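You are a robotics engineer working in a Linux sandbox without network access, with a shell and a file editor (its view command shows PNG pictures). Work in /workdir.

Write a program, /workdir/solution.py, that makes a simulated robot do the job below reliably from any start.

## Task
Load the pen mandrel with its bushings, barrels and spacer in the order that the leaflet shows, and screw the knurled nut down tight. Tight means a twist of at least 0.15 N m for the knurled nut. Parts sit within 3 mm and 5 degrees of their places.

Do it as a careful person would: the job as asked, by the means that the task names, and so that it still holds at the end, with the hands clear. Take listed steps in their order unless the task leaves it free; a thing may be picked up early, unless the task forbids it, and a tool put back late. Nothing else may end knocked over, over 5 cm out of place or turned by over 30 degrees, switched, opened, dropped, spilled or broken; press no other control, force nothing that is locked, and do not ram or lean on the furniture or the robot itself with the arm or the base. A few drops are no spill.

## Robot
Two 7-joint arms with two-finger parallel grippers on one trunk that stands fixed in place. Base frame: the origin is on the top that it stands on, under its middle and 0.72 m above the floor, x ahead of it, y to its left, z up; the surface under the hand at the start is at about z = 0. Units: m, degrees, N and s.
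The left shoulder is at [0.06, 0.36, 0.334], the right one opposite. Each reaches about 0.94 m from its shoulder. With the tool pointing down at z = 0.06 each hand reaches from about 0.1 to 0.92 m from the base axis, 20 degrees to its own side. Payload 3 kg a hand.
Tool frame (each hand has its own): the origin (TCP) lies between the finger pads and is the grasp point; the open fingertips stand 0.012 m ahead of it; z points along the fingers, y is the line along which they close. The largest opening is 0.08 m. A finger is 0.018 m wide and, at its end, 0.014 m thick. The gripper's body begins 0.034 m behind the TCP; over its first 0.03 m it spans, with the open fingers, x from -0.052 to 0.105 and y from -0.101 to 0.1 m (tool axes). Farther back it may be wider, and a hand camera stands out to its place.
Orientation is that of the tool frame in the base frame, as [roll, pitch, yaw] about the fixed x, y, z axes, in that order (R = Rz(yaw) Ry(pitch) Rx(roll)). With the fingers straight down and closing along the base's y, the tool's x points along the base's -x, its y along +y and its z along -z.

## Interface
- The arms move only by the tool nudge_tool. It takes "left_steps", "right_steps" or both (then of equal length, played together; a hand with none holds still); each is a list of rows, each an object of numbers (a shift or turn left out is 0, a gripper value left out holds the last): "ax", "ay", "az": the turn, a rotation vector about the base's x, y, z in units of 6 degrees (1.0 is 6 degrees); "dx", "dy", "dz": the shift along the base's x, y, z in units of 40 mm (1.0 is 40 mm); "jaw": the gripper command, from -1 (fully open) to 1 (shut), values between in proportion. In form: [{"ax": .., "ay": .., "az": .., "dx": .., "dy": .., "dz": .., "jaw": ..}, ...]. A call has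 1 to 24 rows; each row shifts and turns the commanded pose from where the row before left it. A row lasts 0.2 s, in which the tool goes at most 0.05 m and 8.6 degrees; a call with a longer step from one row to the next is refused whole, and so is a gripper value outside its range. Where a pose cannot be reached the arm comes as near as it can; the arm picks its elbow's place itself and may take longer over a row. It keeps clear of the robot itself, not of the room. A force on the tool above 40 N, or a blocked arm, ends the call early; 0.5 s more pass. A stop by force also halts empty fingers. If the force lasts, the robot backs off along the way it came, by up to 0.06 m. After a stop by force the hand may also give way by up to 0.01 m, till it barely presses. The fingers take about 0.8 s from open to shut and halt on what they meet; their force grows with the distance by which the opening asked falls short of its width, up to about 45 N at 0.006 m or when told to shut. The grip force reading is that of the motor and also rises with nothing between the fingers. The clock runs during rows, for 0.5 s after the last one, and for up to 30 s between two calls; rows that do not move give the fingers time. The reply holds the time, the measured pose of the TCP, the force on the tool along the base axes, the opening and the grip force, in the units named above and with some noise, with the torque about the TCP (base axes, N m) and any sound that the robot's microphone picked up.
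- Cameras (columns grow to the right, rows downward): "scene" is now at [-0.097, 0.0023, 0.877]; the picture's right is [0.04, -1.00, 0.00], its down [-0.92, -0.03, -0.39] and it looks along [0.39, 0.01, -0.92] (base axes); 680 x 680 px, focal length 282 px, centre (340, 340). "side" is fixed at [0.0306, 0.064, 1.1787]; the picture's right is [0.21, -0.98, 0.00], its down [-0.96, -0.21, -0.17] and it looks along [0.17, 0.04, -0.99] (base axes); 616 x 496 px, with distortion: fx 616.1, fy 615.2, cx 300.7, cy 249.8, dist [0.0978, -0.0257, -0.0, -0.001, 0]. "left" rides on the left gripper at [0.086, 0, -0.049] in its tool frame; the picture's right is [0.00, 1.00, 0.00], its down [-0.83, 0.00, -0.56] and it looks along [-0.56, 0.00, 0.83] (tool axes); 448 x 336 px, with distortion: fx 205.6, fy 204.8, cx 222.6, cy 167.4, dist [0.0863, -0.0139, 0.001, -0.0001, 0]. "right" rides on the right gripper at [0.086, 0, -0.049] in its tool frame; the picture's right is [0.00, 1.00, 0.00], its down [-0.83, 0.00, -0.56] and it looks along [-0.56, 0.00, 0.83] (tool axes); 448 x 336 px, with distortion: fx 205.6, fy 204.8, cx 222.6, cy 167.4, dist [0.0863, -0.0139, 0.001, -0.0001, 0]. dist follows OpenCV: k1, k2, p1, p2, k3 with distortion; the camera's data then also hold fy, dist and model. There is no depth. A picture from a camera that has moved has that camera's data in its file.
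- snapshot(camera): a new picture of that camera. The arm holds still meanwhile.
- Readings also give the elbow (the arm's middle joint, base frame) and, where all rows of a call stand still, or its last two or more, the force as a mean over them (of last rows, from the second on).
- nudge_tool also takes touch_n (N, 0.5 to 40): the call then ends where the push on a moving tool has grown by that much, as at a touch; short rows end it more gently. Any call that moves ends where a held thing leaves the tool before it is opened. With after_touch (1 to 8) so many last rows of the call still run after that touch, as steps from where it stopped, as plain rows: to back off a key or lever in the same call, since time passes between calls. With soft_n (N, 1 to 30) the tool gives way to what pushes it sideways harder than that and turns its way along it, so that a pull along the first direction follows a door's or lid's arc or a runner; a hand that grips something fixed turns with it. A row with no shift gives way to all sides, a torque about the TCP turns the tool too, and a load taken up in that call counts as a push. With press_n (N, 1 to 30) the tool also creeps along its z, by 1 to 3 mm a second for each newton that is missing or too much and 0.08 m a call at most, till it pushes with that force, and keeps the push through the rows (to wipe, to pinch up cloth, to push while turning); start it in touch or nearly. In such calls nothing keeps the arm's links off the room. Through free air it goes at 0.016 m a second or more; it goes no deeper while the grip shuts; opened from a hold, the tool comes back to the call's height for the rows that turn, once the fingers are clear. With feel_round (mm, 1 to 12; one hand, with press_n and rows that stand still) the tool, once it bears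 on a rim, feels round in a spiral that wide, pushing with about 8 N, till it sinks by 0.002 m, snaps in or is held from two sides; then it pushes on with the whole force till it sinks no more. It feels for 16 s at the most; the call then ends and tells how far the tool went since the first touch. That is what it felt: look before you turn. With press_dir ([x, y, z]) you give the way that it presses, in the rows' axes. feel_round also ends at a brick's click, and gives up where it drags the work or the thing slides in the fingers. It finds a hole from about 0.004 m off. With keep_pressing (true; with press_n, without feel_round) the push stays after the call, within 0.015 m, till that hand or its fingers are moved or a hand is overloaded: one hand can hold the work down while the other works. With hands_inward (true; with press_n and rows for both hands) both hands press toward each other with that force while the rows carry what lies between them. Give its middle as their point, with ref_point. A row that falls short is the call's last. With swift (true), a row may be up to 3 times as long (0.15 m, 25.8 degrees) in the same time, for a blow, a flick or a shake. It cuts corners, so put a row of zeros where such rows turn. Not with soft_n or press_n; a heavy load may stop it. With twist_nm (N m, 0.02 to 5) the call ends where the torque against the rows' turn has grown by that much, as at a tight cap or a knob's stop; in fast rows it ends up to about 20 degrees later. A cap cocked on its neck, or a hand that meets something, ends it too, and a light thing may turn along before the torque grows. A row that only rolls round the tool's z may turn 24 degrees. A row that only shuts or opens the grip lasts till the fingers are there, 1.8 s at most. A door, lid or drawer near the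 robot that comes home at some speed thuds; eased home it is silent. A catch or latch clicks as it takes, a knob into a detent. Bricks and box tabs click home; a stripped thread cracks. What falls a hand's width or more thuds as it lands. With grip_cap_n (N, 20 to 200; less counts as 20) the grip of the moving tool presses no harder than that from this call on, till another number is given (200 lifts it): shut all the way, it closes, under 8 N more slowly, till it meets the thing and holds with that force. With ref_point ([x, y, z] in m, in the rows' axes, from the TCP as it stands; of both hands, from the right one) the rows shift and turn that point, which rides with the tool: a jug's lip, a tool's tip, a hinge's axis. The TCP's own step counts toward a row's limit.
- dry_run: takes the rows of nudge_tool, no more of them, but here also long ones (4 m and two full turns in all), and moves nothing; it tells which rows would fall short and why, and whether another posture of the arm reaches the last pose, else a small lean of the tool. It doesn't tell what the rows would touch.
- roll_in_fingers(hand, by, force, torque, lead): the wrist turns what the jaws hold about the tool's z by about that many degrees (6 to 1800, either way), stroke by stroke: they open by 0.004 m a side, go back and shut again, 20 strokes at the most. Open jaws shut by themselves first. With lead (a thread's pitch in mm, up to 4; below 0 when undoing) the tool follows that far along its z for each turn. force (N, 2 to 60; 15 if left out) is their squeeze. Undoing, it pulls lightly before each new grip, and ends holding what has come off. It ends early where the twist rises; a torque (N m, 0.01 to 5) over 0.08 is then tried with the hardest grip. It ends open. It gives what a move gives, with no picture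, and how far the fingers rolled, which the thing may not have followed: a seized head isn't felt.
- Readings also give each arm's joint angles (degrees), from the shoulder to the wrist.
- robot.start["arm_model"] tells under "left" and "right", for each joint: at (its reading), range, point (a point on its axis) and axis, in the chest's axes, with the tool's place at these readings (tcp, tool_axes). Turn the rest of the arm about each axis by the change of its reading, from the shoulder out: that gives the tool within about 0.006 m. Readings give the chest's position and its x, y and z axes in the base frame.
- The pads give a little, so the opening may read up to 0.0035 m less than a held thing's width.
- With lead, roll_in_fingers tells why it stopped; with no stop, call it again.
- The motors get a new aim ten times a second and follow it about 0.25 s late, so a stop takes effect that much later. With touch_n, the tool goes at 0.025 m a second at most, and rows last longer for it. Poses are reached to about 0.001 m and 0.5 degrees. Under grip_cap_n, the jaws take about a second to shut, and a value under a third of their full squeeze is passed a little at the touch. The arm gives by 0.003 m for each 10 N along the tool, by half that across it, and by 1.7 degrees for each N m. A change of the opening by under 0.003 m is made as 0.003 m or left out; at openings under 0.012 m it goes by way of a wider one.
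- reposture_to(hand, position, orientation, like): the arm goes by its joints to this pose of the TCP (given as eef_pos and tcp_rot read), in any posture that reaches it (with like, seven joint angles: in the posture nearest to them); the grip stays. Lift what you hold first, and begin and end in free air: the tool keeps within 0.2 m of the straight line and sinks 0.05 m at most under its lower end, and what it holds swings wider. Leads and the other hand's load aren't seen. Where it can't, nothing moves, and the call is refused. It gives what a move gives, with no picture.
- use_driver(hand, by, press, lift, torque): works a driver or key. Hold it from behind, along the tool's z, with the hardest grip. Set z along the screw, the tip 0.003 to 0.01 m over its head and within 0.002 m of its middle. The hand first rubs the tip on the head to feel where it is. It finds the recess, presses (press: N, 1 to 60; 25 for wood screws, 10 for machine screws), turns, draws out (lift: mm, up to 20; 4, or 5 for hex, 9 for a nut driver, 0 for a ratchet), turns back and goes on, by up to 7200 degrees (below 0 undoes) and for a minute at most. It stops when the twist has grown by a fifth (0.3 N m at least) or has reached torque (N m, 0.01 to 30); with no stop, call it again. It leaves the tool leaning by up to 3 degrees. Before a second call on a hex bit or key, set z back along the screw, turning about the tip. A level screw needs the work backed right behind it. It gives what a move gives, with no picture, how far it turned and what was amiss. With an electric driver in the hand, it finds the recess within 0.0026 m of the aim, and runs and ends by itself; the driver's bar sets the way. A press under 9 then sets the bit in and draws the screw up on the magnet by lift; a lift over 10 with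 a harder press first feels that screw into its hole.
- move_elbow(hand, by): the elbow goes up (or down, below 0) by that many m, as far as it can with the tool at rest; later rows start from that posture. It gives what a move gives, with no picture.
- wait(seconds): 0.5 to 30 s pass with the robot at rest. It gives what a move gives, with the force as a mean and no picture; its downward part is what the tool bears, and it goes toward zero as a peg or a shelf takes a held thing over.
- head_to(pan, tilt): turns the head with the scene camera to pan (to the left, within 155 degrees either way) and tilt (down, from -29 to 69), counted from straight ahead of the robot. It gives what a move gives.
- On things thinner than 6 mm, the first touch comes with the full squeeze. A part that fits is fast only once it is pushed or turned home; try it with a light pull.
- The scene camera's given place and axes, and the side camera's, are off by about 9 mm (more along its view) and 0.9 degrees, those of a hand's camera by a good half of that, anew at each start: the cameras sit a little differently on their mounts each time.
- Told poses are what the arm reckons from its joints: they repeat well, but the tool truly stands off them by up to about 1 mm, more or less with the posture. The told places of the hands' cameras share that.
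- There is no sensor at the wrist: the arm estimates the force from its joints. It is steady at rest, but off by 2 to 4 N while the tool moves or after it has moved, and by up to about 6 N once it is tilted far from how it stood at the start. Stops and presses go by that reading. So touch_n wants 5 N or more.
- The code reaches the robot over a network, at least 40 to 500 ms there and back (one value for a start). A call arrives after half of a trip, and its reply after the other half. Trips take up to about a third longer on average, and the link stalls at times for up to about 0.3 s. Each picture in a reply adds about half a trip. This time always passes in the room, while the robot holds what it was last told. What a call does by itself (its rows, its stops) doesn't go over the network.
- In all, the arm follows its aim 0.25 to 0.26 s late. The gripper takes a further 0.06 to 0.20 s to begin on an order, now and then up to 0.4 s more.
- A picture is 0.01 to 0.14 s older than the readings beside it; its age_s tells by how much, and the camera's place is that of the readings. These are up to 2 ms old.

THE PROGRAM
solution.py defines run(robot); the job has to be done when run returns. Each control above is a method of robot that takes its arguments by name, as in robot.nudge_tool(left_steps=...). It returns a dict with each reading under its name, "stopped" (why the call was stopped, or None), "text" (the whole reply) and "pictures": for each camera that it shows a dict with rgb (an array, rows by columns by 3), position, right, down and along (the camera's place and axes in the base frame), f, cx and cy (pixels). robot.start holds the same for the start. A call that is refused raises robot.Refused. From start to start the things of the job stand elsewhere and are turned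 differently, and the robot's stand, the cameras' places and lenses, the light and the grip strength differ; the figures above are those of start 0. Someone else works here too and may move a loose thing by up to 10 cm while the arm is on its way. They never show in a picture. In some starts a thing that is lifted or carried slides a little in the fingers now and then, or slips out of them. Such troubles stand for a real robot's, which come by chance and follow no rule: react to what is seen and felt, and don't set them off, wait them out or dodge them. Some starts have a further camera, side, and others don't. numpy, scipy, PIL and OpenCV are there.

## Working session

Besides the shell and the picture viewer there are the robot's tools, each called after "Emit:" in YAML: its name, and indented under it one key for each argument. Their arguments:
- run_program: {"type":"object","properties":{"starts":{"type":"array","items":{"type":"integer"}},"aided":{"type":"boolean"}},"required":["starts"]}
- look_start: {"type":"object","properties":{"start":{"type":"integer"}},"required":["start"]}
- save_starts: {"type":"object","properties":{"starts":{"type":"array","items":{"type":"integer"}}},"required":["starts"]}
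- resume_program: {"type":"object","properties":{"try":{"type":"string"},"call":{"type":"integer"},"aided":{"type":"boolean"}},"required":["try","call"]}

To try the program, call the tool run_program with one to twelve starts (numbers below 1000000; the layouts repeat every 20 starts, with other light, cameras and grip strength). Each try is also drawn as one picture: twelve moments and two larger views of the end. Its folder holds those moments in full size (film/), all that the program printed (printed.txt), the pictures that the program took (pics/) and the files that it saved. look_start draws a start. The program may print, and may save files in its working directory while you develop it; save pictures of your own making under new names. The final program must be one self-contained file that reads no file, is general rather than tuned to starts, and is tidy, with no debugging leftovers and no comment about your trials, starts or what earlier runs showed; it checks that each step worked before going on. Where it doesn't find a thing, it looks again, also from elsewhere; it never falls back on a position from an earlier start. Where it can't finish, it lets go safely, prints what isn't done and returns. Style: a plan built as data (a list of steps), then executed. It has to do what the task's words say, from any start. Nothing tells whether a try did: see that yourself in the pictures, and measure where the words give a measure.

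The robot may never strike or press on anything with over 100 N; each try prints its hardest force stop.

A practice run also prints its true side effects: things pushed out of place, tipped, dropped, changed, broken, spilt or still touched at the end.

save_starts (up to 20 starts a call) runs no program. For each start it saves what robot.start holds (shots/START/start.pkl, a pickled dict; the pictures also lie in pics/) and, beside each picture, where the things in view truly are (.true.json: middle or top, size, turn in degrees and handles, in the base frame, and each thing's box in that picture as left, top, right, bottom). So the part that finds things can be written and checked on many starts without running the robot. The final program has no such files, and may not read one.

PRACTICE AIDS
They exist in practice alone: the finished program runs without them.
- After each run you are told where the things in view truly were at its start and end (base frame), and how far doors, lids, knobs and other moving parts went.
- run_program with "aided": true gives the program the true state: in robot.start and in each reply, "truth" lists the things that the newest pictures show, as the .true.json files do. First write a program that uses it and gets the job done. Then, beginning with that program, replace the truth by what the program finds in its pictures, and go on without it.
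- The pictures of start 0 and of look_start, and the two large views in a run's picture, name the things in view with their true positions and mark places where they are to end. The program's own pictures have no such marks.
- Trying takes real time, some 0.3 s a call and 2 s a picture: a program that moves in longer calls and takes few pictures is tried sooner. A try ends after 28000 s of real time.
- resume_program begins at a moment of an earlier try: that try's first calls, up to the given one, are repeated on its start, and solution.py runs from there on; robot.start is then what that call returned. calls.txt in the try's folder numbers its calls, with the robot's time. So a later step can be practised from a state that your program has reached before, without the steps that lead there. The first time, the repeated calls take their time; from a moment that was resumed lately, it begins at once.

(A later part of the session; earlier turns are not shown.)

```bash
cd /workdir && ls runs | tail -15 && grep -n "137 N\|BUG" runs/047_start135/log.txt | head; cat runs/047_start135/printed.txt | head -60
```

```text
046_start118
046_start119
046_start76
047_start120
047_start121
047_start123
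047_start124
047_start125
047_start128
047_start131
047_start134
047_start135
047_start137
047_start138
047_start139
1653:  1392 nudg l pick [-77.9, 589.2, 219.1] [-179.8, -15.2, -17.9] F [-1.5, -1.7, 2.3] Tz -0.26 w 0.0356 t 3256.9 stops so far: 1, the hardest at 137 N | stopped in row 3 (left hand): the force on the tool passed its limit at 137 N (the readings are from after the stop); the commanded pose is now the measured one
1654:Could not start the nut on the thread: the left hand did not get where it was sent: stopped in row 3 (left hand): the force on the tool passed its limit at 137 N (the readings are from after the stop); the commanded pose is now the measured one.
1655:  1393 wait r recover [379.7, -500.1, 380.0] [180.0, 0.1, 156.0] F [-0.6, -2.0, -1.7] Tz -0.09 w 0.08 t 3259.6 stops so far: 1, the hardest at 137 N
1656:  1394 nudg l rise [-81.9, 590.6, 253.9] [179.8, -15.0, -17.7] F [-0.5, -0.9, -0.9] Tz -0.27 w 0.0356 t 3261.1 stops so far: 1, the hardest at 137 N
1664:  1396 nudg l go [-78.5, 593.0, 254.0] [179.8, 10.4, -167.9] F [-0.9, -0.3, 0.2] Tz -0.15 w 0.0356 t 3297.0 stops so far: 1, the hardest at 137 N
1665:  1397 nudg l go [-77.3, 593.9, 254.1] [179.9, 15.1, 164.9] F [-0.7, -0.9, -0.9] Tz -0.17 w 0.0356 t 3298.7 stops so far: 1, the hardest at 137 N
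1666:  1398 repo l go [-77.4, 593.4, 254.5] [179.8, 15.1, 165.0] F [-0.1, -1.4, -0.1] Tz -0.11 w 0.0356 t 3300.2 stops so far: 1, the hardest at 137 N
1667:  1399 repo l go [-77.2, 593.4, 255.3] [179.8, 15.1, 164.9] F [-0.7, -0.7, 0.7] Tz -0.15 w 0.0356 t 3301.8 stops so far: 1, the hardest at 137 N
1669:  1400 nudg l pick [-77.2, 593.3, 255.4] [179.8, 15.1, 165.0] F [-0.8, -0.8, 0.8] Tz -0.15 w 0.0356 t 3302.8 stops so far: 1, the hardest at 137 N
1672:  1402 wait r recover [379.7, -500.1, 380.0] [180.0, 0.1, 156.0] F [0.3, -1.2, -1.8] Tz 0.03 w 0.08 t 3306.3 stops so far: 1, the hardest at 137 N
Not done: start the nut on the thread; screw the nut down tight; take the hands clear.
```

```bash
cd /workdir && cat dev/sum.py && cat dev/log.py && wc -l src/*.py
```

```text
import sys,re
"""sum.py run [from to] : compact listing"""
name=sys.argv[1]; lo,hi=(int(sys.argv[2]),int(sys.argv[3])) if len(sys.argv)>3 else (0,10**9); full=len(sys.argv)>4
n=0
import os
for l in open([f for f in (f'/workdir/runs/{name}/log.txt',f'/workdir/runs/{name}/printed.txt') if os.path.exists(f)][0]):
    l=l.rstrip(); m=re.match(r' +(\d+) (\w+) (\w) (\w+)',l)
    if m: n=int(m.group(1))
    if not lo<=n<=hi or not l.strip(' \t.'): continue
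    if not full and (l.startswith('STEP') or 'outline' in l and float(l.split()[1])>.2 or 'held thing left' in l and not m): continue
    l=re.sub(r' F \[[^]]*\] Tz \S+','',l) if not os.environ.get('F') else l
    l=l.replace('the force on the tool changed by as much as was asked','TOUCH').replace('the held thing left the tool','SLIP').replace('did not get where it was sent','...'); l=re.sub(r'stopped in row (\d+) \(\w+ hand\):',r'row \1',l)
    l=re.sub(r' ?\|? ?stops so far: \d+(, the hardest at \d+ N)?','',l).replace('; the commanded pose is now the measured one','')
    if m:
        tail=re.sub(r'.* t [\d.]+','',l).strip()
        if full or (tail and tail!='heard: thud' and not ('TOUCH' in tail and re.search('load|start_nut|put_down',l))): print(l[:200])
    elif 'HELD' in l:
        if full or max(abs(float(x)) for x in re.findall(r'-?[\d.]+',l.split('mm')[1]))>1.5: print(n,l.strip())
    elif 'PARTS' in l:
        if full or 'OFF' in l: print(n,l.strip()[:200])
    elif 'twists' in l and not full: pass
    elif l.strip().startswith('plan'):
        if (full and 'free_spots' not in l) or not re.search('calibrate|scan|withdraw|free_spots|is_on_rod|best_take|reach_for|choose_spot',l): print(n,l.strip()[5:].replace("'",''))
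    elif not l.startswith("CHECKP"): print(n,l[:200])


# ---- development wrapper -------------------------------------------------------------------
import time, pickle, sys, os
np.set_printoptions(precision=4,suppress=True,linewidth=200)
DEV=dict(views=[],n=0,t0=time.time(),out=None)
import builtins
def print(*a):
    builtins.print(*a,file=DEV['out'],flush=True)
def _things(r):
    t=r.get('truth') or []
    return t['things'] if isinstance(t,dict) else t
def _short(r):
    return ' | '.join(l for l in r['text'].split('\n') if not l.startswith(('left','right','chest','head','clock','truth')))[:500]
_call=Link.call
def call(self,control,**a):
    r=_call(self,control,**a); h=a.get('hand') or ('left' if 'left_steps' in a else 'right'); DEV['n']+=1; DEV['last']=r
    if control not in('snapshot','dry_run'):
        f=sys._getframe(1); who=[]
        while f and len(who)<9: who.append(f.f_code.co_name); f=f.f_back
        who=[w for w in who if w in Job.__dict__][:1]
        print('  %3d'%DEV['n'],control[:4],h[0],*who,*['%s=%s'%(k,v) for k,v in a.items() if k in('touch_n','press_n','twist_nm','by')],np.round(np.array(r[h+'_eef_pos'])*1e3,1).tolist(),r[h+'_tcp_rot'],'F',r[h+'_contact_force'],'Tz',r[h+'_torque'][2],'w',r[h+'_gripper_width'],'t',r['clock'],_short(r))
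    return r
Link.call=call
_look=Arm.look
def look(self):
    v=_look(self); v.truth=_things(DEV['last']); f=sys._getframe(1); job=DEV['job']
    pic=DEV['last']['pictures'][self.side]
    DEV['views'].append(dict(n=DEV['n'],who=f.f_code.co_name,side=self.side,pic={k:x for k,x in pic.items() if k!='rgb'},png=cv2.imencode('.png',pic['rgb'])[1],tcp=v.tcp,opening=v.opening,camera_place=self.camera_place,camera_axes=self.camera_axes,mount=self.mount.copy(),truth=v.truth,
        held=job.held and job.held.kind.name,loaded=[k.name for k in job.loaded],joints={a.side:a.joints for a in job.arms},foot=job.foot,leaflet=job.leaflet))
    if job.held and v.truth:
        t=[x for x in v.truth if job.held.kind.name in x['name'] and np.linalg.norm(np.array(x['centre'])-v.tcp)<.05]
        if t: print('      HELD',t[0]['centre'],t[0]['yaw'],t[0]['tilt'],'off model mm',np.round((np.array(t[0]['centre'])-v.tcp)@v.tool*1e3-job.held.centre*1e3,1))
    return v
Arm.look=look
_init=Job.__init__
def init(self,robot): _init(self,robot); DEV['job']=self
Job.__init__=init
_plan=Job.plan
def plan(self,arm,poses,*a,**k):
    t=time.time(); r=_plan(self,arm,poses,*a,**k)
    print('      plan',arm.side,sys._getframe(1).f_code.co_name,len(poses),r and (r.pose.round(3).tolist(),'gap %.0f merit %.0f'%(r.clearance*1e3,r.merit)),'%.1fs'%(time.time()-t)); return r
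Job.plan=plan
_carry=carry_out
import traceback
def _traced(f):
    def g(*a):
        try: return f(*a)
        except Trouble: raise
        except Exception: print('BUG',traceback.format_exc()); raise
    return g
Job.recover=_traced(Job.recover)
def carry_out(job,step):
    print('STEP',step.title); return _carry(job,replace(step,action=_traced(step.action)))
_update=Job.update
def update(self,views):
    _update(self,views); t=getattr(views[-1],'truth',None) if views else None; bad=[]
    for p in self.parts:
        c=[np.linalg.norm(np.array(x['centre'])-p.centre) for x in t or [] if p.kind.name in x['name']]
        if not c or min(c)>.003 or p.lean: bad.append('%s %s lean %d s %.2f%s'%(p.kind.name.split()[-2:][0],(p.centre*1e3).round().astype(int).tolist(),p.lean,p.score,' OFF %.0f'%(min(c)*1e3) if c and min(c)>.003 else '' if c else ' ?'))
    bad=[b for b in bad if not b.endswith('?') or 'lean 0' not in b]
    if bad or self.missing(): print('      PARTS',bad,'missing',[k.name for k in self.missing()])
Job.update=update
_cw=Job.check_way
def check_way(self,arm,way,obs,least=0):
    g=arm.gaps_along(way,obs)
    if g.min()<least: print('   WAY',np.array(way),(g*1e3).round(),[(p.kind.name,p.centre) for p in self.parts])
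    return _cw(self,arm,way,obs,least)
Job.check_way=check_way
_stroke=Job.stroke
def stroke(self):
    t=_stroke(self); print('   twists',np.array(t),self.loader.reading('finger_force'),self.loader.joints); return t
Job.stroke=stroke
_outline=outline_on_rod
def outline_on_rod(*a):
    r=_outline(*a); print('   outline %.2f'%r); return r
_nh=nut_height
def nut_height(*a):
    r=_nh(*a); print('   nut height',r); return r
_chk=Hold.check
def check(self):
    c=self.centre.copy(); _chk(self)
    if np.abs(c-self.centre).max()>1e-4: print('   SLID',(self.centre-c)*1e3)
Hold.check=check
_trv=Arm.travel
def travel(self,hover,posture):
    _trv(self,hover,posture)
    if np.abs(self.joints-posture).max()>6: print('   POSTURE',posture.round(),self.joints.round())
Arm.travel=travel
_run=run
def run(robot):
    DEV.update(views=[],n=0,t0=time.time(),out=open('log.txt','w'))
    try: _run(robot)
    finally:
        pickle.dump(dict(views=DEV['views'],start={k:v for k,v in robot.start.items() if k not in('pictures',)}),open('views.pkl','wb')); print('real s',int(time.time()-DEV['t0']))
        builtins.print(open('log.txt').read().split('\n')[-3][:200])
   63 src/00_head.py
  285 src/10_geom.py
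  113 src/20_view.py
   53 src/25_scene.py
   84 src/27_calib.py
  229 src/30_parts.py
  197 src/40_arm.py
  153 src/45_grasps.py
  663 src/50_job.py
 1840 total
```

```bash
cd /workdir && F=1 python dev/sum.py 047_start135 | cut -c1-220 | head -150
```

```text
116 left square_up 81 ([0.2, -0.05, 0.091, 1.898, 75.0], gap 10 merit -19) 1.7s
116 right square_up 81 ([0.2, -0.05, 0.091, 1.898, 75.0], gap 10 merit -25) 1.2s
  157 nudg l pick [186.9, 74.3, 253.4] [-179.9, -19.7, 76.9] F [-0.4, -1.1, -2.0] Tz -0.33 w 0.0 t 342.0 heard: thud | row 11 SLIP
220 left square_up 81 ([0.2, -0.05, 0.144, 1.898, 60.0], gap 10 merit -17) 1.3s
220 right square_up 81 ([0.2, -0.05, 0.144, 91.898, 60.0], gap 10 merit -23) 1.2s
  289 nudg l put_down [316.6, 83.0, 185.4] [-179.8, 10.0, 149.8] F [0.9, -0.4, 1.3] Tz -0.36 w 0.0 t 630.6 heard: thud | row 4 SLIP
348 PARTS ['knurled [-14, -663, 12] lean 90 s 1.04 OFF 663'] missing []
352 Could not start the nut on the thread: the knurled nut is not as it was last seen.
416 PARTS ['knurled [-22, 580, 12] lean 90 s 0.95 OFF 588'] missing []
419 PARTS ['knurled [120, 586, 12] lean 90 s 0.81 OFF 593'] missing []
419 Could not start the nut on the thread: the knurled nut is not as it was last seen.
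422 PARTS ['knurled [122, 586, 12] lean 90 s 0.85 OFF 593'] missing []
425 Could not start the nut on the thread: the knurled nut is not as it was last seen.
447 PARTS ['knurled [241, -88, 32] lean 90 s 0.86 OFF 205'] missing []
449 PARTS ['knurled [241, -88, 32] lean 90 s 0.86 OFF 205'] missing []
451 PARTS ['knurled [241, -88, 32] lean 90 s 0.86 OFF 205'] missing []
455 Could not start the nut on the thread: what the fingers shut on is not the knurled nut.
475 PARTS ['knurled [242, -88, 32] lean 90 s 0.76 OFF 206'] missing []
477 PARTS ['knurled [242, -88, 32] lean 90 s 0.76 OFF 206'] missing []
479 PARTS ['knurled [242, -88, 32] lean 90 s 0.76 OFF 206'] missing []
483 Could not start the nut on the thread: what the fingers shut on is not the knurled nut.
507 PARTS ['knurled [241, -87, 32] lean 90 s 0.85 OFF 205'] missing []
509 PARTS ['knurled [241, -87, 32] lean 90 s 0.85 OFF 205'] missing []
511 PARTS ['knurled [241, -87, 32] lean 90 s 0.85 OFF 205'] missing []
515 Could not start the nut on the thread: what the fingers shut on is not the knurled nut.
573 PARTS ['knurled [-55, 580, 12] lean 90 s 1.01 OFF 593'] missing []
577 PARTS ['knurled [205, 572, 12] lean 90 s 0.78 OFF 594'] missing []
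577 Could not start the nut on the thread: the knurled nut is not as it was last seen.
580 PARTS ['knurled [208, 570, 12] lean 90 s 0.77 OFF 593'] missing []
583 PARTS ['knurled [365, 566, 12] lean 90 s 1.12 OFF 648'] missing []
583 Could not start the nut on the thread: the knurled nut is not as it was last seen.
586 PARTS ['knurled [368, 567, 12] lean 90 s 1.12 OFF 650'] missing []
590 Could not start the nut on the thread: the knurled nut is not as it was last seen.
612 PARTS ['knurled [240, -88, 32] lean 90 s 0.88 OFF 205'] missing []
614 PARTS ['knurled [240, -88, 32] lean 90 s 0.88 OFF 205'] missing []
616 PARTS ['knurled [240, -88, 32] lean 90 s 0.88 OFF 205'] missing []
620 Could not start the nut on the thread: what the fingers shut on is not the knurled nut.
640 PARTS ['knurled [240, -88, 32] lean 90 s 0.83 OFF 205'] missing []
642 PARTS ['knurled [240, -88, 32] lean 90 s 0.83 OFF 205'] missing []
644 PARTS ['knurled [240, -88, 32] lean 90 s 0.83 OFF 205'] missing []
648 Could not start the nut on the thread: what the fingers shut on is not the knurled nut.
665 PARTS ['knurled [240, -87, 32] lean 90 s 0.80 OFF 205'] missing []
667 PARTS ['knurled [240, -87, 32] lean 90 s 0.80 OFF 205'] missing []
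669 PARTS ['knurled [240, -87, 32] lean 90 s 0.80 OFF 205'] missing []
673 Could not start the nut on the thread: what the fingers shut on is not the knurled nut.
694 PARTS ['knurled [240, -88, 32] lean 90 s 0.83 OFF 205'] missing []
696 PARTS ['knurled [240, -88, 32] lean 90 s 0.83 OFF 205'] missing []
698 PARTS ['knurled [240, -88, 32] lean 90 s 0.83 OFF 205'] missing []
702 Could not start the nut on the thread: what the fingers shut on is not the knurled nut.
760 PARTS ['knurled [-23, 568, 12] lean 90 s 0.85 OFF 576'] missing []
765 Could not start the nut on the thread: the knurled nut is not as it was last seen.
808 PARTS ['knurled [246, -59, 32] lean 90 s 0.79 OFF 200'] missing []
810 PARTS ['knurled [246, -59, 32] lean 90 s 0.79 OFF 200'] missing []
812 PARTS ['knurled [246, -59, 32] lean 90 s 0.79 OFF 200'] missing []
816 Could not start the nut on the thread: what the fingers shut on is not the knurled nut.
834 PARTS ['knurled [240, -88, 32] lean 90 s 0.85 OFF 205'] missing []
836 PARTS ['knurled [240, -88, 32] lean 90 s 0.85 OFF 205'] missing []
838 PARTS ['knurled [240, -88, 32] lean 90 s 0.85 OFF 205'] missing []
842 Could not start the nut on the thread: what the fingers shut on is not the knurled nut.
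862 PARTS ['knurled [242, -88, 32] lean 90 s 0.77 OFF 206'] missing []
864 PARTS ['knurled [242, -88, 32] lean 90 s 0.77 OFF 206'] missing []
866 PARTS ['knurled [242, -88, 32] lean 90 s 0.77 OFF 206'] missing []
870 Could not start the nut on the thread: what the fingers shut on is not the knurled nut.
928 PARTS ['knurled [-14, -663, 12] lean 90 s 1.09 OFF 663'] missing []
938 Could not start the nut on the thread: the knurled nut is not as it was last seen.
1001 PARTS ['knurled [-52, 580, 12] lean 90 s 1.01 OFF 593'] missing []
1006 Could not start the nut on the thread: the knurled nut is not as it was last seen.
1048 PARTS ['knurled [245, -59, 32] lean 90 s 0.79 OFF 199'] missing []
1050 PARTS ['knurled [245, -59, 32] lean 90 s 0.79 OFF 199'] missing []
1052 PARTS ['knurled [245, -59, 32] lean 90 s 0.79 OFF 199'] missing []
1056 Could not start the nut on the thread: what the fingers shut on is not the knurled nut.
1116 PARTS ['knurled [-60, 580, 12] lean 90 s 0.84 OFF 594'] missing []
1120 PARTS ['knurled [-121, 631, 12] lean 90 s 0.84 OFF 658'] missing []
1120 Could not start the nut on the thread: the knurled nut is not as it was last seen.
1123 PARTS ['knurled [-121, 631, 12] lean 90 s 0.81 OFF 658'] missing []
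1126 Could not start the nut on the thread: the knurled nut is not as it was last seen.
1149 PARTS ['knurled [240, -88, 32] lean 90 s 0.83 OFF 205'] missing []
1151 PARTS ['knurled [240, -88, 32] lean 90 s 0.83 OFF 205'] missing []
1153 PARTS ['knurled [240, -88, 32] lean 90 s 0.83 OFF 205'] missing []
1157 Could not start the nut on the thread: what the fingers shut on is not the knurled nut.
1179 PARTS ['knurled [241, -88, 32] lean 90 s 0.83 OFF 205'] missing []
1181 PARTS ['knurled [241, -88, 32] lean 90 s 0.83 OFF 205'] missing []
1183 PARTS ['knurled [241, -88, 32] lean 90 s 0.83 OFF 205'] missing []
1187 Could not start the nut on the thread: what the fingers shut on is not the knurled nut.
1245 PARTS ['knurled [-43, 580, 12] lean 90 s 1.02 OFF 591'] missing []
1251 Could not start the nut on the thread: the knurled nut is not as it was last seen.
1314 PARTS ['knurled [-15, -663, 12] lean 90 s 1.04 OFF 664'] missing []
1317 PARTS ['knurled [246, -685, 12] lean 90 s 0.87 OFF 708'] missing []
1317 Could not start the nut on the thread: the knurled nut is not as it was last seen.
1320 PARTS ['knurled [245, -685, 12] lean 90 s 0.88 OFF 708'] missing []
1324 Could not start the nut on the thread: the knurled nut is not as it was last seen.
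1385 PARTS ['knurled [-53, 580, 12] lean 90 s 0.87 OFF 592'] missing []
1390 PARTS ['knurled [-51, 582, 12] lean 90 s 0.62 OFF 594'] missing []
  1392 nudg l pick [-77.9, 589.2, 219.1] [-179.8, -15.2, -17.9] F [-1.5, -1.7, 2.3] Tz -0.26 w 0.0356 t 3256.9 | row 3 the force on the tool passed its limit at 137 N (the readings are from after the 
1392 Could not start the nut on the thread: the left hand ...: row 3 the force on the tool passed its limit at 137 N (the readings are from after the stop).
1394 PARTS ['knurled [-47, 585, 12] lean 90 s 0.53 OFF 597'] missing []
1399    POSTURE [-145.  -41.   20.  164.   22.   70. -157.] [-138.  -40.   13.  164.   18.   68. -153.]
1400 Could not start the nut on the thread: the knurled nut is not as it was last seen.
1413 Not done: start the nut on the thread; screw the nut down tight; take the hands clear.
1413 real s 2912
```

```bash
cd /workdir && cat src/00_head.py src/40_arm.py src/45_grasps.py
```

```text
"""Load the pen mandrel in the leaflet's order and screw the knurled nut down tight.

The head's camera finds the mandrel; each hand's camera is then calibrated on the mandrel's foot and finds the
loose parts by fitting their shapes to its pictures. One hand, the loader, threads the parts on the rod and
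turns the nut; the other fetches what the loader can't reach. PLAN, at the end, lists the steps. Each step
checks its result and is tried again, after a fresh look, if a part has been moved or has slipped.

Lengths are in metres and angles in degrees. A pose is [x, y, z, yaw, tilt]: the place of the TCP, the heading
in which the hand's camera looks, and the lean of the tool about the line along which the fingers close
(0 is straight down; above 0 the camera's side rises).
"""

from collections import Counter
from contextlib import suppress
from dataclasses import dataclass, replace
from functools import cache

import cv2
import numpy as np
from scipy.ndimage import gaussian_filter1d, map_coordinates, maximum_filter, uniform_filter1d
from scipy.optimize import least_squares, linear_sum_assignment
from scipy.spatial.transform import Rotation


# ------------------------------------------------------------------------------------------
# The things of the job
# ------------------------------------------------------------------------------------------

@dataclass(frozen=True)
class Kind:
    name: str
    width: float
    height: float
    square: bool
    colour: tuple               # how much lighter, redder and yellower than the bench it looks
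    colour_spread: tuple
    hub: float = 0.0            # the height of a narrow hub at its lower end

    def underside(self, bore):
        """How far the part reaches below its centre when its bore points this way."""
        return (self.height * abs(bore[2]) + self.width * np.hypot(*bore[:2])) / 2


STEEL = Kind("steel bushing", 0.013, 0.014, False, (0.15, 0.12, -0.08), (0.55, 0.07, 0.13))
WALNUT = Kind("long walnut barrel", 0.021, 0.053, True, (-0.25, 0.38, 0.05), (0.35, 0.08, 0.12))
BRASS = Kind("brass bushing", 0.016, 0.012, False, (0.1, 0.30, 0.48), (0.6, 0.10, 0.26))
MAPLE = Kind("short maple barrel", 0.021, 0.041, True, (0.5, 0.24, 0.05), (0.35, 0.07, 0.12))
SPACER = Kind("spacer", 0.017, 0.012, False, (-0.5, 0.13, -0.11), (0.45, 0.07, 0.11))
NUT = Kind("knurled nut", 0.024, 0.014, False, (0.15, 0.32, 0.55), (0.6, 0.10, 0.30), 0.004)
KINDS = (STEEL, WALNUT, BRASS, MAPLE, SPACER, NUT)
BORE, HUB_WIDTH = 0.007, 0.014

FOOT = np.array([0.078, 0.112, 0.020])      # the mandrel's wooden foot
COLLAR_TOP = 0.034
ROD_TOP = 0.188
PITCH = 0.001
LEAFLET_WIDTH, LEAFLET_LENGTH, LEAFLET_LEAN = 0.42, 0.297, 27.0

UP = np.array([0.0, 0.0, 1.0])
FINGERTIP = 0.012                           # how far the fingertips stand ahead of the TCP
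FINGER_ROOM = 0.013                         # how much wider than a part the fingers open
TRAVEL_HEIGHT = 0.255                       # the longest part clears the rod at this height



# ------------------------------------------------------------------------------------------
# The arms
# ------------------------------------------------------------------------------------------

EMPTY_PACE, CARRYING_PACE = 0.04, 0.022     # metres a row


class Trouble(Exception):
    """A step did not work."""


class Link:
    """The line to the robot; it keeps the newest readings."""

    def __init__(self, robot):
        self.robot, self.readings = robot, robot.start

    def call(self, control, **arguments):
        try:
            reply = getattr(self.robot, control)(**arguments)
        except self.robot.Refused as refusal:
            raise Trouble(f"{control} was refused: {refusal}") from refusal
        if "left_eef_pos" in reply:
            self.readings = reply
        return reply


def rows_along(positions, attitudes):
    """Rows for nudge_tool that lead from the first place and attitude through the others, and the
    attitude at their end. The robot drops very small steps, so they are whole tenths of a mm and a degree."""
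    rows, reached = [], Rotation.from_matrix(attitudes[0])
    for shift, attitude in zip(np.diff(positions.round(4), axis=0), Rotation.from_matrix(attitudes[1:])):
        step = (attitude * reached.inv()).as_rotvec(degrees=True).round(1)
        reached = Rotation.from_rotvec(step, degrees=True) * reached
        rows.append(dict(zip(("dx", "dy", "dz", "ax", "ay", "az"), np.r_[shift / 0.04, step / 6].tolist())))
    return rows, reached.as_matrix()


class Arm:
    def __init__(self, link, side):
        self.link, self.side = link, side
        start = link.readings
        self.chain = Chain(start["arm_model"][side], np.array(start["chest position"]))
        self.camera_place = (start["pictures"][side]["position"] - self.position) @ self.axes
        self.camera_axes = self.axes.T @ camera_axes(start["pictures"][side])
        self.mount = np.zeros(6)        # how the camera truly sits off its told place
        self.bench = None               # the bench's colour in its camera
        self.last_yaw = 0.0             # keeps count of whole turns
        self.aim = self.position, self.axes
        self.pace = EMPTY_PACE
        self.trail = []                 # the way back to the parking place
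        self.held_back = False          # whether its last move fell short
        mirror = self.chain.mirror
        self.parking = np.array([0.38, 0.50 * mirror, 0.38, 24 * mirror, 0])
        self.parked = np.array([-24, -38, 0, 147, 0, 71, 0], float)
        self.midway = np.array([0.33, 0.05 * mirror, TRAVEL_HEIGHT, -49 * mirror, 0])    # where detours lead
        way = between(self.parking, self.midway, np.linspace(0, 1, 12), self.chain.shoulder)
        self.midway_posture = self.chain.track(self.parked, way)[0][-1]

    def reading(self, name):
        return np.array(self.link.readings[f"{self.side}_{name}"], float)

    @property
    def position(self):
        return self.reading("eef_pos")

    @property
    def axes(self):
        return Rotation.from_euler("xyz", self.reading("tcp_rot"), degrees=True).as_matrix()

    @property
    def joints(self):
        return self.reading("joint angles")

    @property
    def opening(self):
        return float(self.reading("gripper_width"))

    @property
    def twist(self):
        """The torque on the tool about the upright, anticlockwise from above."""
        return self.reading("torque")[2]

    @property
    def pose(self):
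        return self.as_pose(self.position, self.axes)

    def as_pose(self, position, axes):
        x, y, z = axes.T
        yaw = self.last_yaw + wrap(np.degrees(np.arctan2(-y[0], y[1])) - self.last_yaw)
        return np.r_[position, yaw, np.degrees(np.arctan2(x[2], -z[2]))]

    def facing(self, points):
        """The heading from the shoulder to these points."""
        outward = points[..., :2] - self.chain.shoulder[:2]
        return np.degrees(np.arctan2(outward[..., 1], outward[..., 0]))

    def strain(self, points):
        """How far these points lie off the distance from the shoulder at which the arm works best."""
        return np.abs(np.linalg.norm(points[..., :2] - self.chain.shoulder[:2], axis=-1) - 0.47)

    def gaps_along(self, way, obstacles):
        """The arm's clearance all along a way that leads straight from here through these poses."""
        poses = [between(start, goal, np.linspace(0, 1, 17)[1:]) for start, goal in zip([self.pose, *way], way)]
        postures = self.chain.track(self.joints, np.concatenate(poses))[0]
        return clearance(*self.chain.spheres(postures, self.opening), obstacles)

    def look(self):
        return View(self.link.call("snapshot", camera=self.side)["pictures"][self.side], self)

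    def control(self, name, **arguments):
        """A control that moves this arm by itself."""
        reply = self.link.call(name, hand=self.side, **arguments)
        self.aim = self.position, self.axes
        return reply

    def play(self, positions, attitudes, **options):
        """Lead the tool through places and attitudes, a row each; tells why it was stopped, if it was."""
        for first in range(0, len(positions), 22):
            places, axes = positions[first:first + 22], attitudes[first:first + 22]
            rows, reached = rows_along(np.vstack([self.aim[0], places]), np.concatenate([self.aim[1][None], axes]))
            stopped = self.link.call("nudge_tool", **{f"{self.side}_steps": rows + [{}]}, **options)["stopped"]
            self.last_yaw = self.pose[3]
            askew = np.degrees(Rotation.from_matrix(self.axes @ reached.T).magnitude())
            self.held_back = not stopped and (np.linalg.norm(self.position - places[-1]) > 0.006 or askew > 3)
            if stopped or self.held_back:
                self.aim = self.position, self.axes
                return stopped or "it fell short"
            self.aim = places[-1], reached
        return None

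    def try_move(self, goal, pivot=None, pace=None, **options):
        start, pace = self.as_pose(*self.aim), pace or self.pace
        fine = between(start, goal, np.linspace(0, 1, 21), pivot)
        length = np.linalg.norm(np.diff(fine[:, :3], axis=0), axis=1).max() * 20
        count = int(max(length / pace, np.linalg.norm(fine[-1, 3:] - fine[0, 3:]) / 7)) + 1
        poses = between(start, goal, np.arange(1, count + 1) / count, pivot)
        return self.play(poses[:, :3], tool_axes(poses), **options)

    def move(self, goal, pivot=None, pace=None, **options):
        stopped = self.try_move(goal, pivot, pace, **options)
        if stopped:
            raise Trouble(f"the {self.side} hand did not get where it was sent: {stopped}")

    def shift(self, steps, **options):
        """Shift the tool from its aim by these steps, a row each."""
        return self.play(self.aim[0] + np.cumsum(steps, axis=0), np.tile(self.aim[1], (len(steps), 1, 1)), **options)

    def sink(self, by, pace=0.01, **options):
        """Straight down, or up for a value below 0."""
        count, line = int(abs(by) / pace) + 1, self.aim[0][:2]
        stopped = self.shift([-by / count * UP] * count, **options)
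        if stopped and "touch_n" in options:        # a touch leaves the aim on the line
            self.aim = np.r_[line, self.aim[0][2]], self.aim[1]
        return stopped

    def set_opening(self, opening):
        rows = [{"jaw": float(1 - opening / 0.04)}]
        for _ in range(3):
            if not self.link.call("nudge_tool", **{f"{self.side}_steps": rows})["stopped"]:
                return
            self.aim = self.position, self.axes

    def swivel(self, posture):
        """Change the posture in small steps, so that the tool hardly stirs."""
        start, (position, axes) = self.joints, self.aim
        place = dict(position=position.tolist(),
                     orientation=Rotation.from_matrix(axes).as_euler("xyz", degrees=True).tolist())
        count = int(np.ceil((np.abs(posture - start).max() - 4) / 25))
        for step in range(1, count + 1):
            like = start + (posture - start) * step / count
            self.held_back = True
            stopped = self.control("reposture_to", like=like.tolist(), **place)["stopped"]
            if stopped:
                raise Trouble(f"the {self.side} arm could not change its posture: {stopped}")
            self.aim, self.held_back = (position, axes), False

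    def travel(self, hover, posture):
        """Across to a hover pose, swinging round the shoulder, and into a posture."""
        self.trail.append([self.pose, self.joints, None])
        self.move(hover, self.chain.shoulder)
        if np.linalg.norm(self.position - hover[:3]) > 0.002:
            self.aim = self.position, self.axes
        self.trail[-1][2] = self.joints
        self.swivel(posture)

    def retrace(self):
        """Undo the last travel."""
        pose, posture, arrival = self.trail[-1]
        if arrival is not None:
            with suppress(Trouble):
                self.swivel(arrival)
        self.move(pose, self.chain.shoulder)
        self.trail.pop()
        self.swivel(posture)


# ------------------------------------------------------------------------------------------
# Grasps
# ------------------------------------------------------------------------------------------

def lowest_tcp(tilt):
    """The height of the TCP over a surface at which the fingertips just clear it."""
    return FINGERTIP * np.cos(np.radians(tilt)) + 0.009 * np.abs(np.sin(np.radians(tilt))) + 0.0015


@dataclass
class Grasps:
    """Ways to take a part that is this wide between the pads: the hand's poses, the tilt at which each
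    would put it down or on the rod, and whether it is fit for the rod."""
    span: float
    opening: float
    poses: np.ndarray
    merits: np.ndarray
    tilts: np.ndarray
    for_rod: np.ndarray


CRAMPED_TILTS = np.arange(-45, 66, 5.0)
MERE_MOVE = -35         # the merit of a grasp that leaves a fallen part lying


def combinations(*choices):
    return [values.ravel() for values in np.meshgrid(*choices)]


def grasps_at(part, span, opening, places, yaw, tilt, merits, put, for_rod):
    """The grasps at these places, with the fingertips clear of the floor and the palm clear of the part."""
    heights = np.maximum(places[:, 2], part.floor + lowest_tcp(tilt) + 0.004 * (part.floor > 0.01))
    poses, palm = np.c_[places[:, :2], heights, yaw, tilt], gripper_spheres(opening, 1)[6:28]
    centres = poses[:, None, :3] + palm[:, :3] @ np.swapaxes(tool_axes(poses), -1, -2)
    clear = (distance(centres, [part.obstacle]) - palm[:, 3]).min(1) > 0.002
    return Grasps(span, opening, poses[clear], (merits - 0.12 * np.abs(tilt))[clear], put[clear], for_rod[clear])


def side_grasps(part, cramped):
    """Grasps across a part's bore at any tilt, and many more for a cramped place. On a fallen part,
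    those that can stand it up again are preferred."""
    kind, lying = part.kind, part.lean == 90
    if lying or kind.square:
        faces = part.yaw + np.arange(-540, 541, 180 if lying else 90)
        skews = np.arange(-32, 33, 8) if cramped else (0, -12, 12)
    else:
        faces, skews = np.arange(-360, 360, 7.5 if cramped else 10.0), (0,)
    leeway = kind.height / 2 if lying else 0.012 if kind.square else 0.007      # how far off its middle it still holds
    face, skew, tilt, aside = combinations(faces, skews, CRAMPED_TILTS if cramped else np.arange(-40, 61, 10.0),
                                           np.linspace(-1, 1, 7 if kind.square else 5) if cramped else (0,))

    lean = part.lean * (np.cos(np.radians(face - part.yaw)) if lying else 1)
    choices = np.stack([tilt - lean + turns * (360 if kind.hub else 180) for turns in (-1, 0, 1)])
    limited = np.clip(choices, np.minimum(tilt, -40 if kind.square else -30), np.maximum(tilt, 50))
    best = np.abs(choices - limited).argmin(0)[None]
    upright, put = np.take_along_axis(choices, best, 0)[0], np.take_along_axis(limited, best, 0)[0]
    useful = (np.abs(upright - put) <= 11) | ((part.lean == 180) & (np.abs(put - tilt) >= 80))

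    offset, lift = aside * leeway, kind.square * (kind.height / 2 - 0.008)
    if lying and kind.square:       # a barrel is stood up by the end that is to be its top
        top = np.sign(tilt - put)
        offset, lift = offset if cramped else 0.010 * top * useful, 0
        useful &= offset * top > 0.005
        aside = np.maximum(np.abs(offset) - 0.010, 0) / (leeway - 0.010)
    for_rod = useful & (np.abs(upright - put) < 1) & (np.abs(skew) < 20) & (np.abs(put) < 55) & (np.abs(aside) < 0.7)
    if kind.hub:
        for_rod &= (tilt == 0) & (aside == 0)
    return grasps_at(part, kind.width, kind.width * (1.32 if kind.square else 1) + 0.012,
                     part.centre + heading(face) * offset[:, None] + lift * UP, face + skew, tilt,
                     -0.3 * np.abs(skew) - 14 * aside ** 2 + MERE_MOVE * ~useful, np.where(useful, put, tilt), for_rod)


def end_grasps(part):
    """Grasps on the ends of a fallen part, to move it from where its sides can't be got at."""
    kind = part.kind
    face, skew, tilt, aside = combinations(part.yaw + np.arange(-450, 451, 180), np.arange(-30, 31, 7.5), CRAMPED_TILTS,
                                           np.linspace(-1, 1, 5))
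    return grasps_at(part, kind.height, np.hypot(kind.height, kind.width) + 0.008,
                     part.centre + heading(face) * aside[:, None] * kind.width / 2, face + skew, tilt,
                     -0.3 * np.abs(skew) - 14 * aside ** 2 + MERE_MOVE, tilt, np.zeros(len(tilt), bool))


def grasps_on(part):
    """Sets of grasps on a part, the plainest first."""
    yield side_grasps(part, cramped=False)
    yield side_grasps(part, cramped=True)
    if part.lean == 90:
        yield end_grasps(part)


@dataclass
class Take:
    """How a part is to be taken, and at which tilt it then goes on the rod or the bench."""
    part: Part
    arm: Arm
    reach: Reach
    span: float
    opening: float
    tilt: float
    for_rod: bool


class Hold:
    """A part as it sits in an arm's fingers: its centre and axes in the tool frame."""

    def __init__(self, arm, part):
        self.arm, self.kind, self.span = arm, part.kind, arm.opening
        self.centre = (part.centre - arm.position) @ arm.axes * [1, 0, 1]
        self.axes = arm.axes.T @ part.axes
        if part.kind.square or part.lean == 90:
            flat = np.abs(self.axes[1]).argmax()    # the pads bring one of its axes into line
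            line = self.axes[:, flat] * np.sign(self.axes[1, flat])
            self.axes = Rotation.align_vectors([[0, 1, 0]], [line])[0].as_matrix() @ self.axes

    @property
    def lost(self):
        return self.arm.opening < min(self.kind.width, self.kind.height) / 2

    @property
    def tip(self):
        """The middle of the part's lower end."""
        bore = self.arm.axes @ self.axes[:, 2]
        return self.arm.position + self.arm.axes @ self.centre - np.sign(bore[2]) * bore * self.kind.height / 2

    def resting(self, spot, yaw, tilt):
        """The hand's pose at which the part touches the bench at this spot."""
        pose = np.array([*spot, yaw, tilt])
        centre, axes = tool_axes(pose) @ self.centre, tool_axes(pose) @ self.axes
        pose[:2] -= centre[:2]
        pose[2] = max(self.kind.underside(axes[:, 2]) - centre[2], lowest_tcp(tilt) - 0.0005)
        return pose

    def let_fall(self, pose):
        """The part as it would come to rest on the bench from this pose of the hand."""
        centre, axes = pose[:3] + tool_axes(pose) @ self.centre, tool_axes(pose) @ self.axes
        lean = 90 * round(np.degrees(np.arccos(np.clip(axes[2, 2], -1, 1))) / 90)
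        ahead = axes[:, 2 if lean == 90 else 0]
        centre[2] = (self.kind.width if lean == 90 else self.kind.height) / 2
        yaw = np.degrees(np.arctan2(ahead[1], ahead[0]))
        return Part(self.kind, centre, yaw, lean if lean == 90 or self.kind.hub else 0)

    def check(self):
        """Feel whether the part is still there, and look how far it has slid down in the fingers."""
        if self.lost:
            raise Trouble(f"the {self.kind.name} has slipped out")
        view = self.arm.look().study([], self.arm.bench)
        slides = np.arange(9) * 0.001
        centres = view.tcp + view.tool @ self.centre - np.outer(slides, UP)
        scores = likeness(self.kind, centres, np.tile(view.tool @ self.axes, (9, 1, 1)), [view], 0.0007) - 15 * slides
        if scores.max() > scores[:2].max() + 0.1:
            self.centre = (centres[scores.argmax()] - view.tcp) @ view.tool
```

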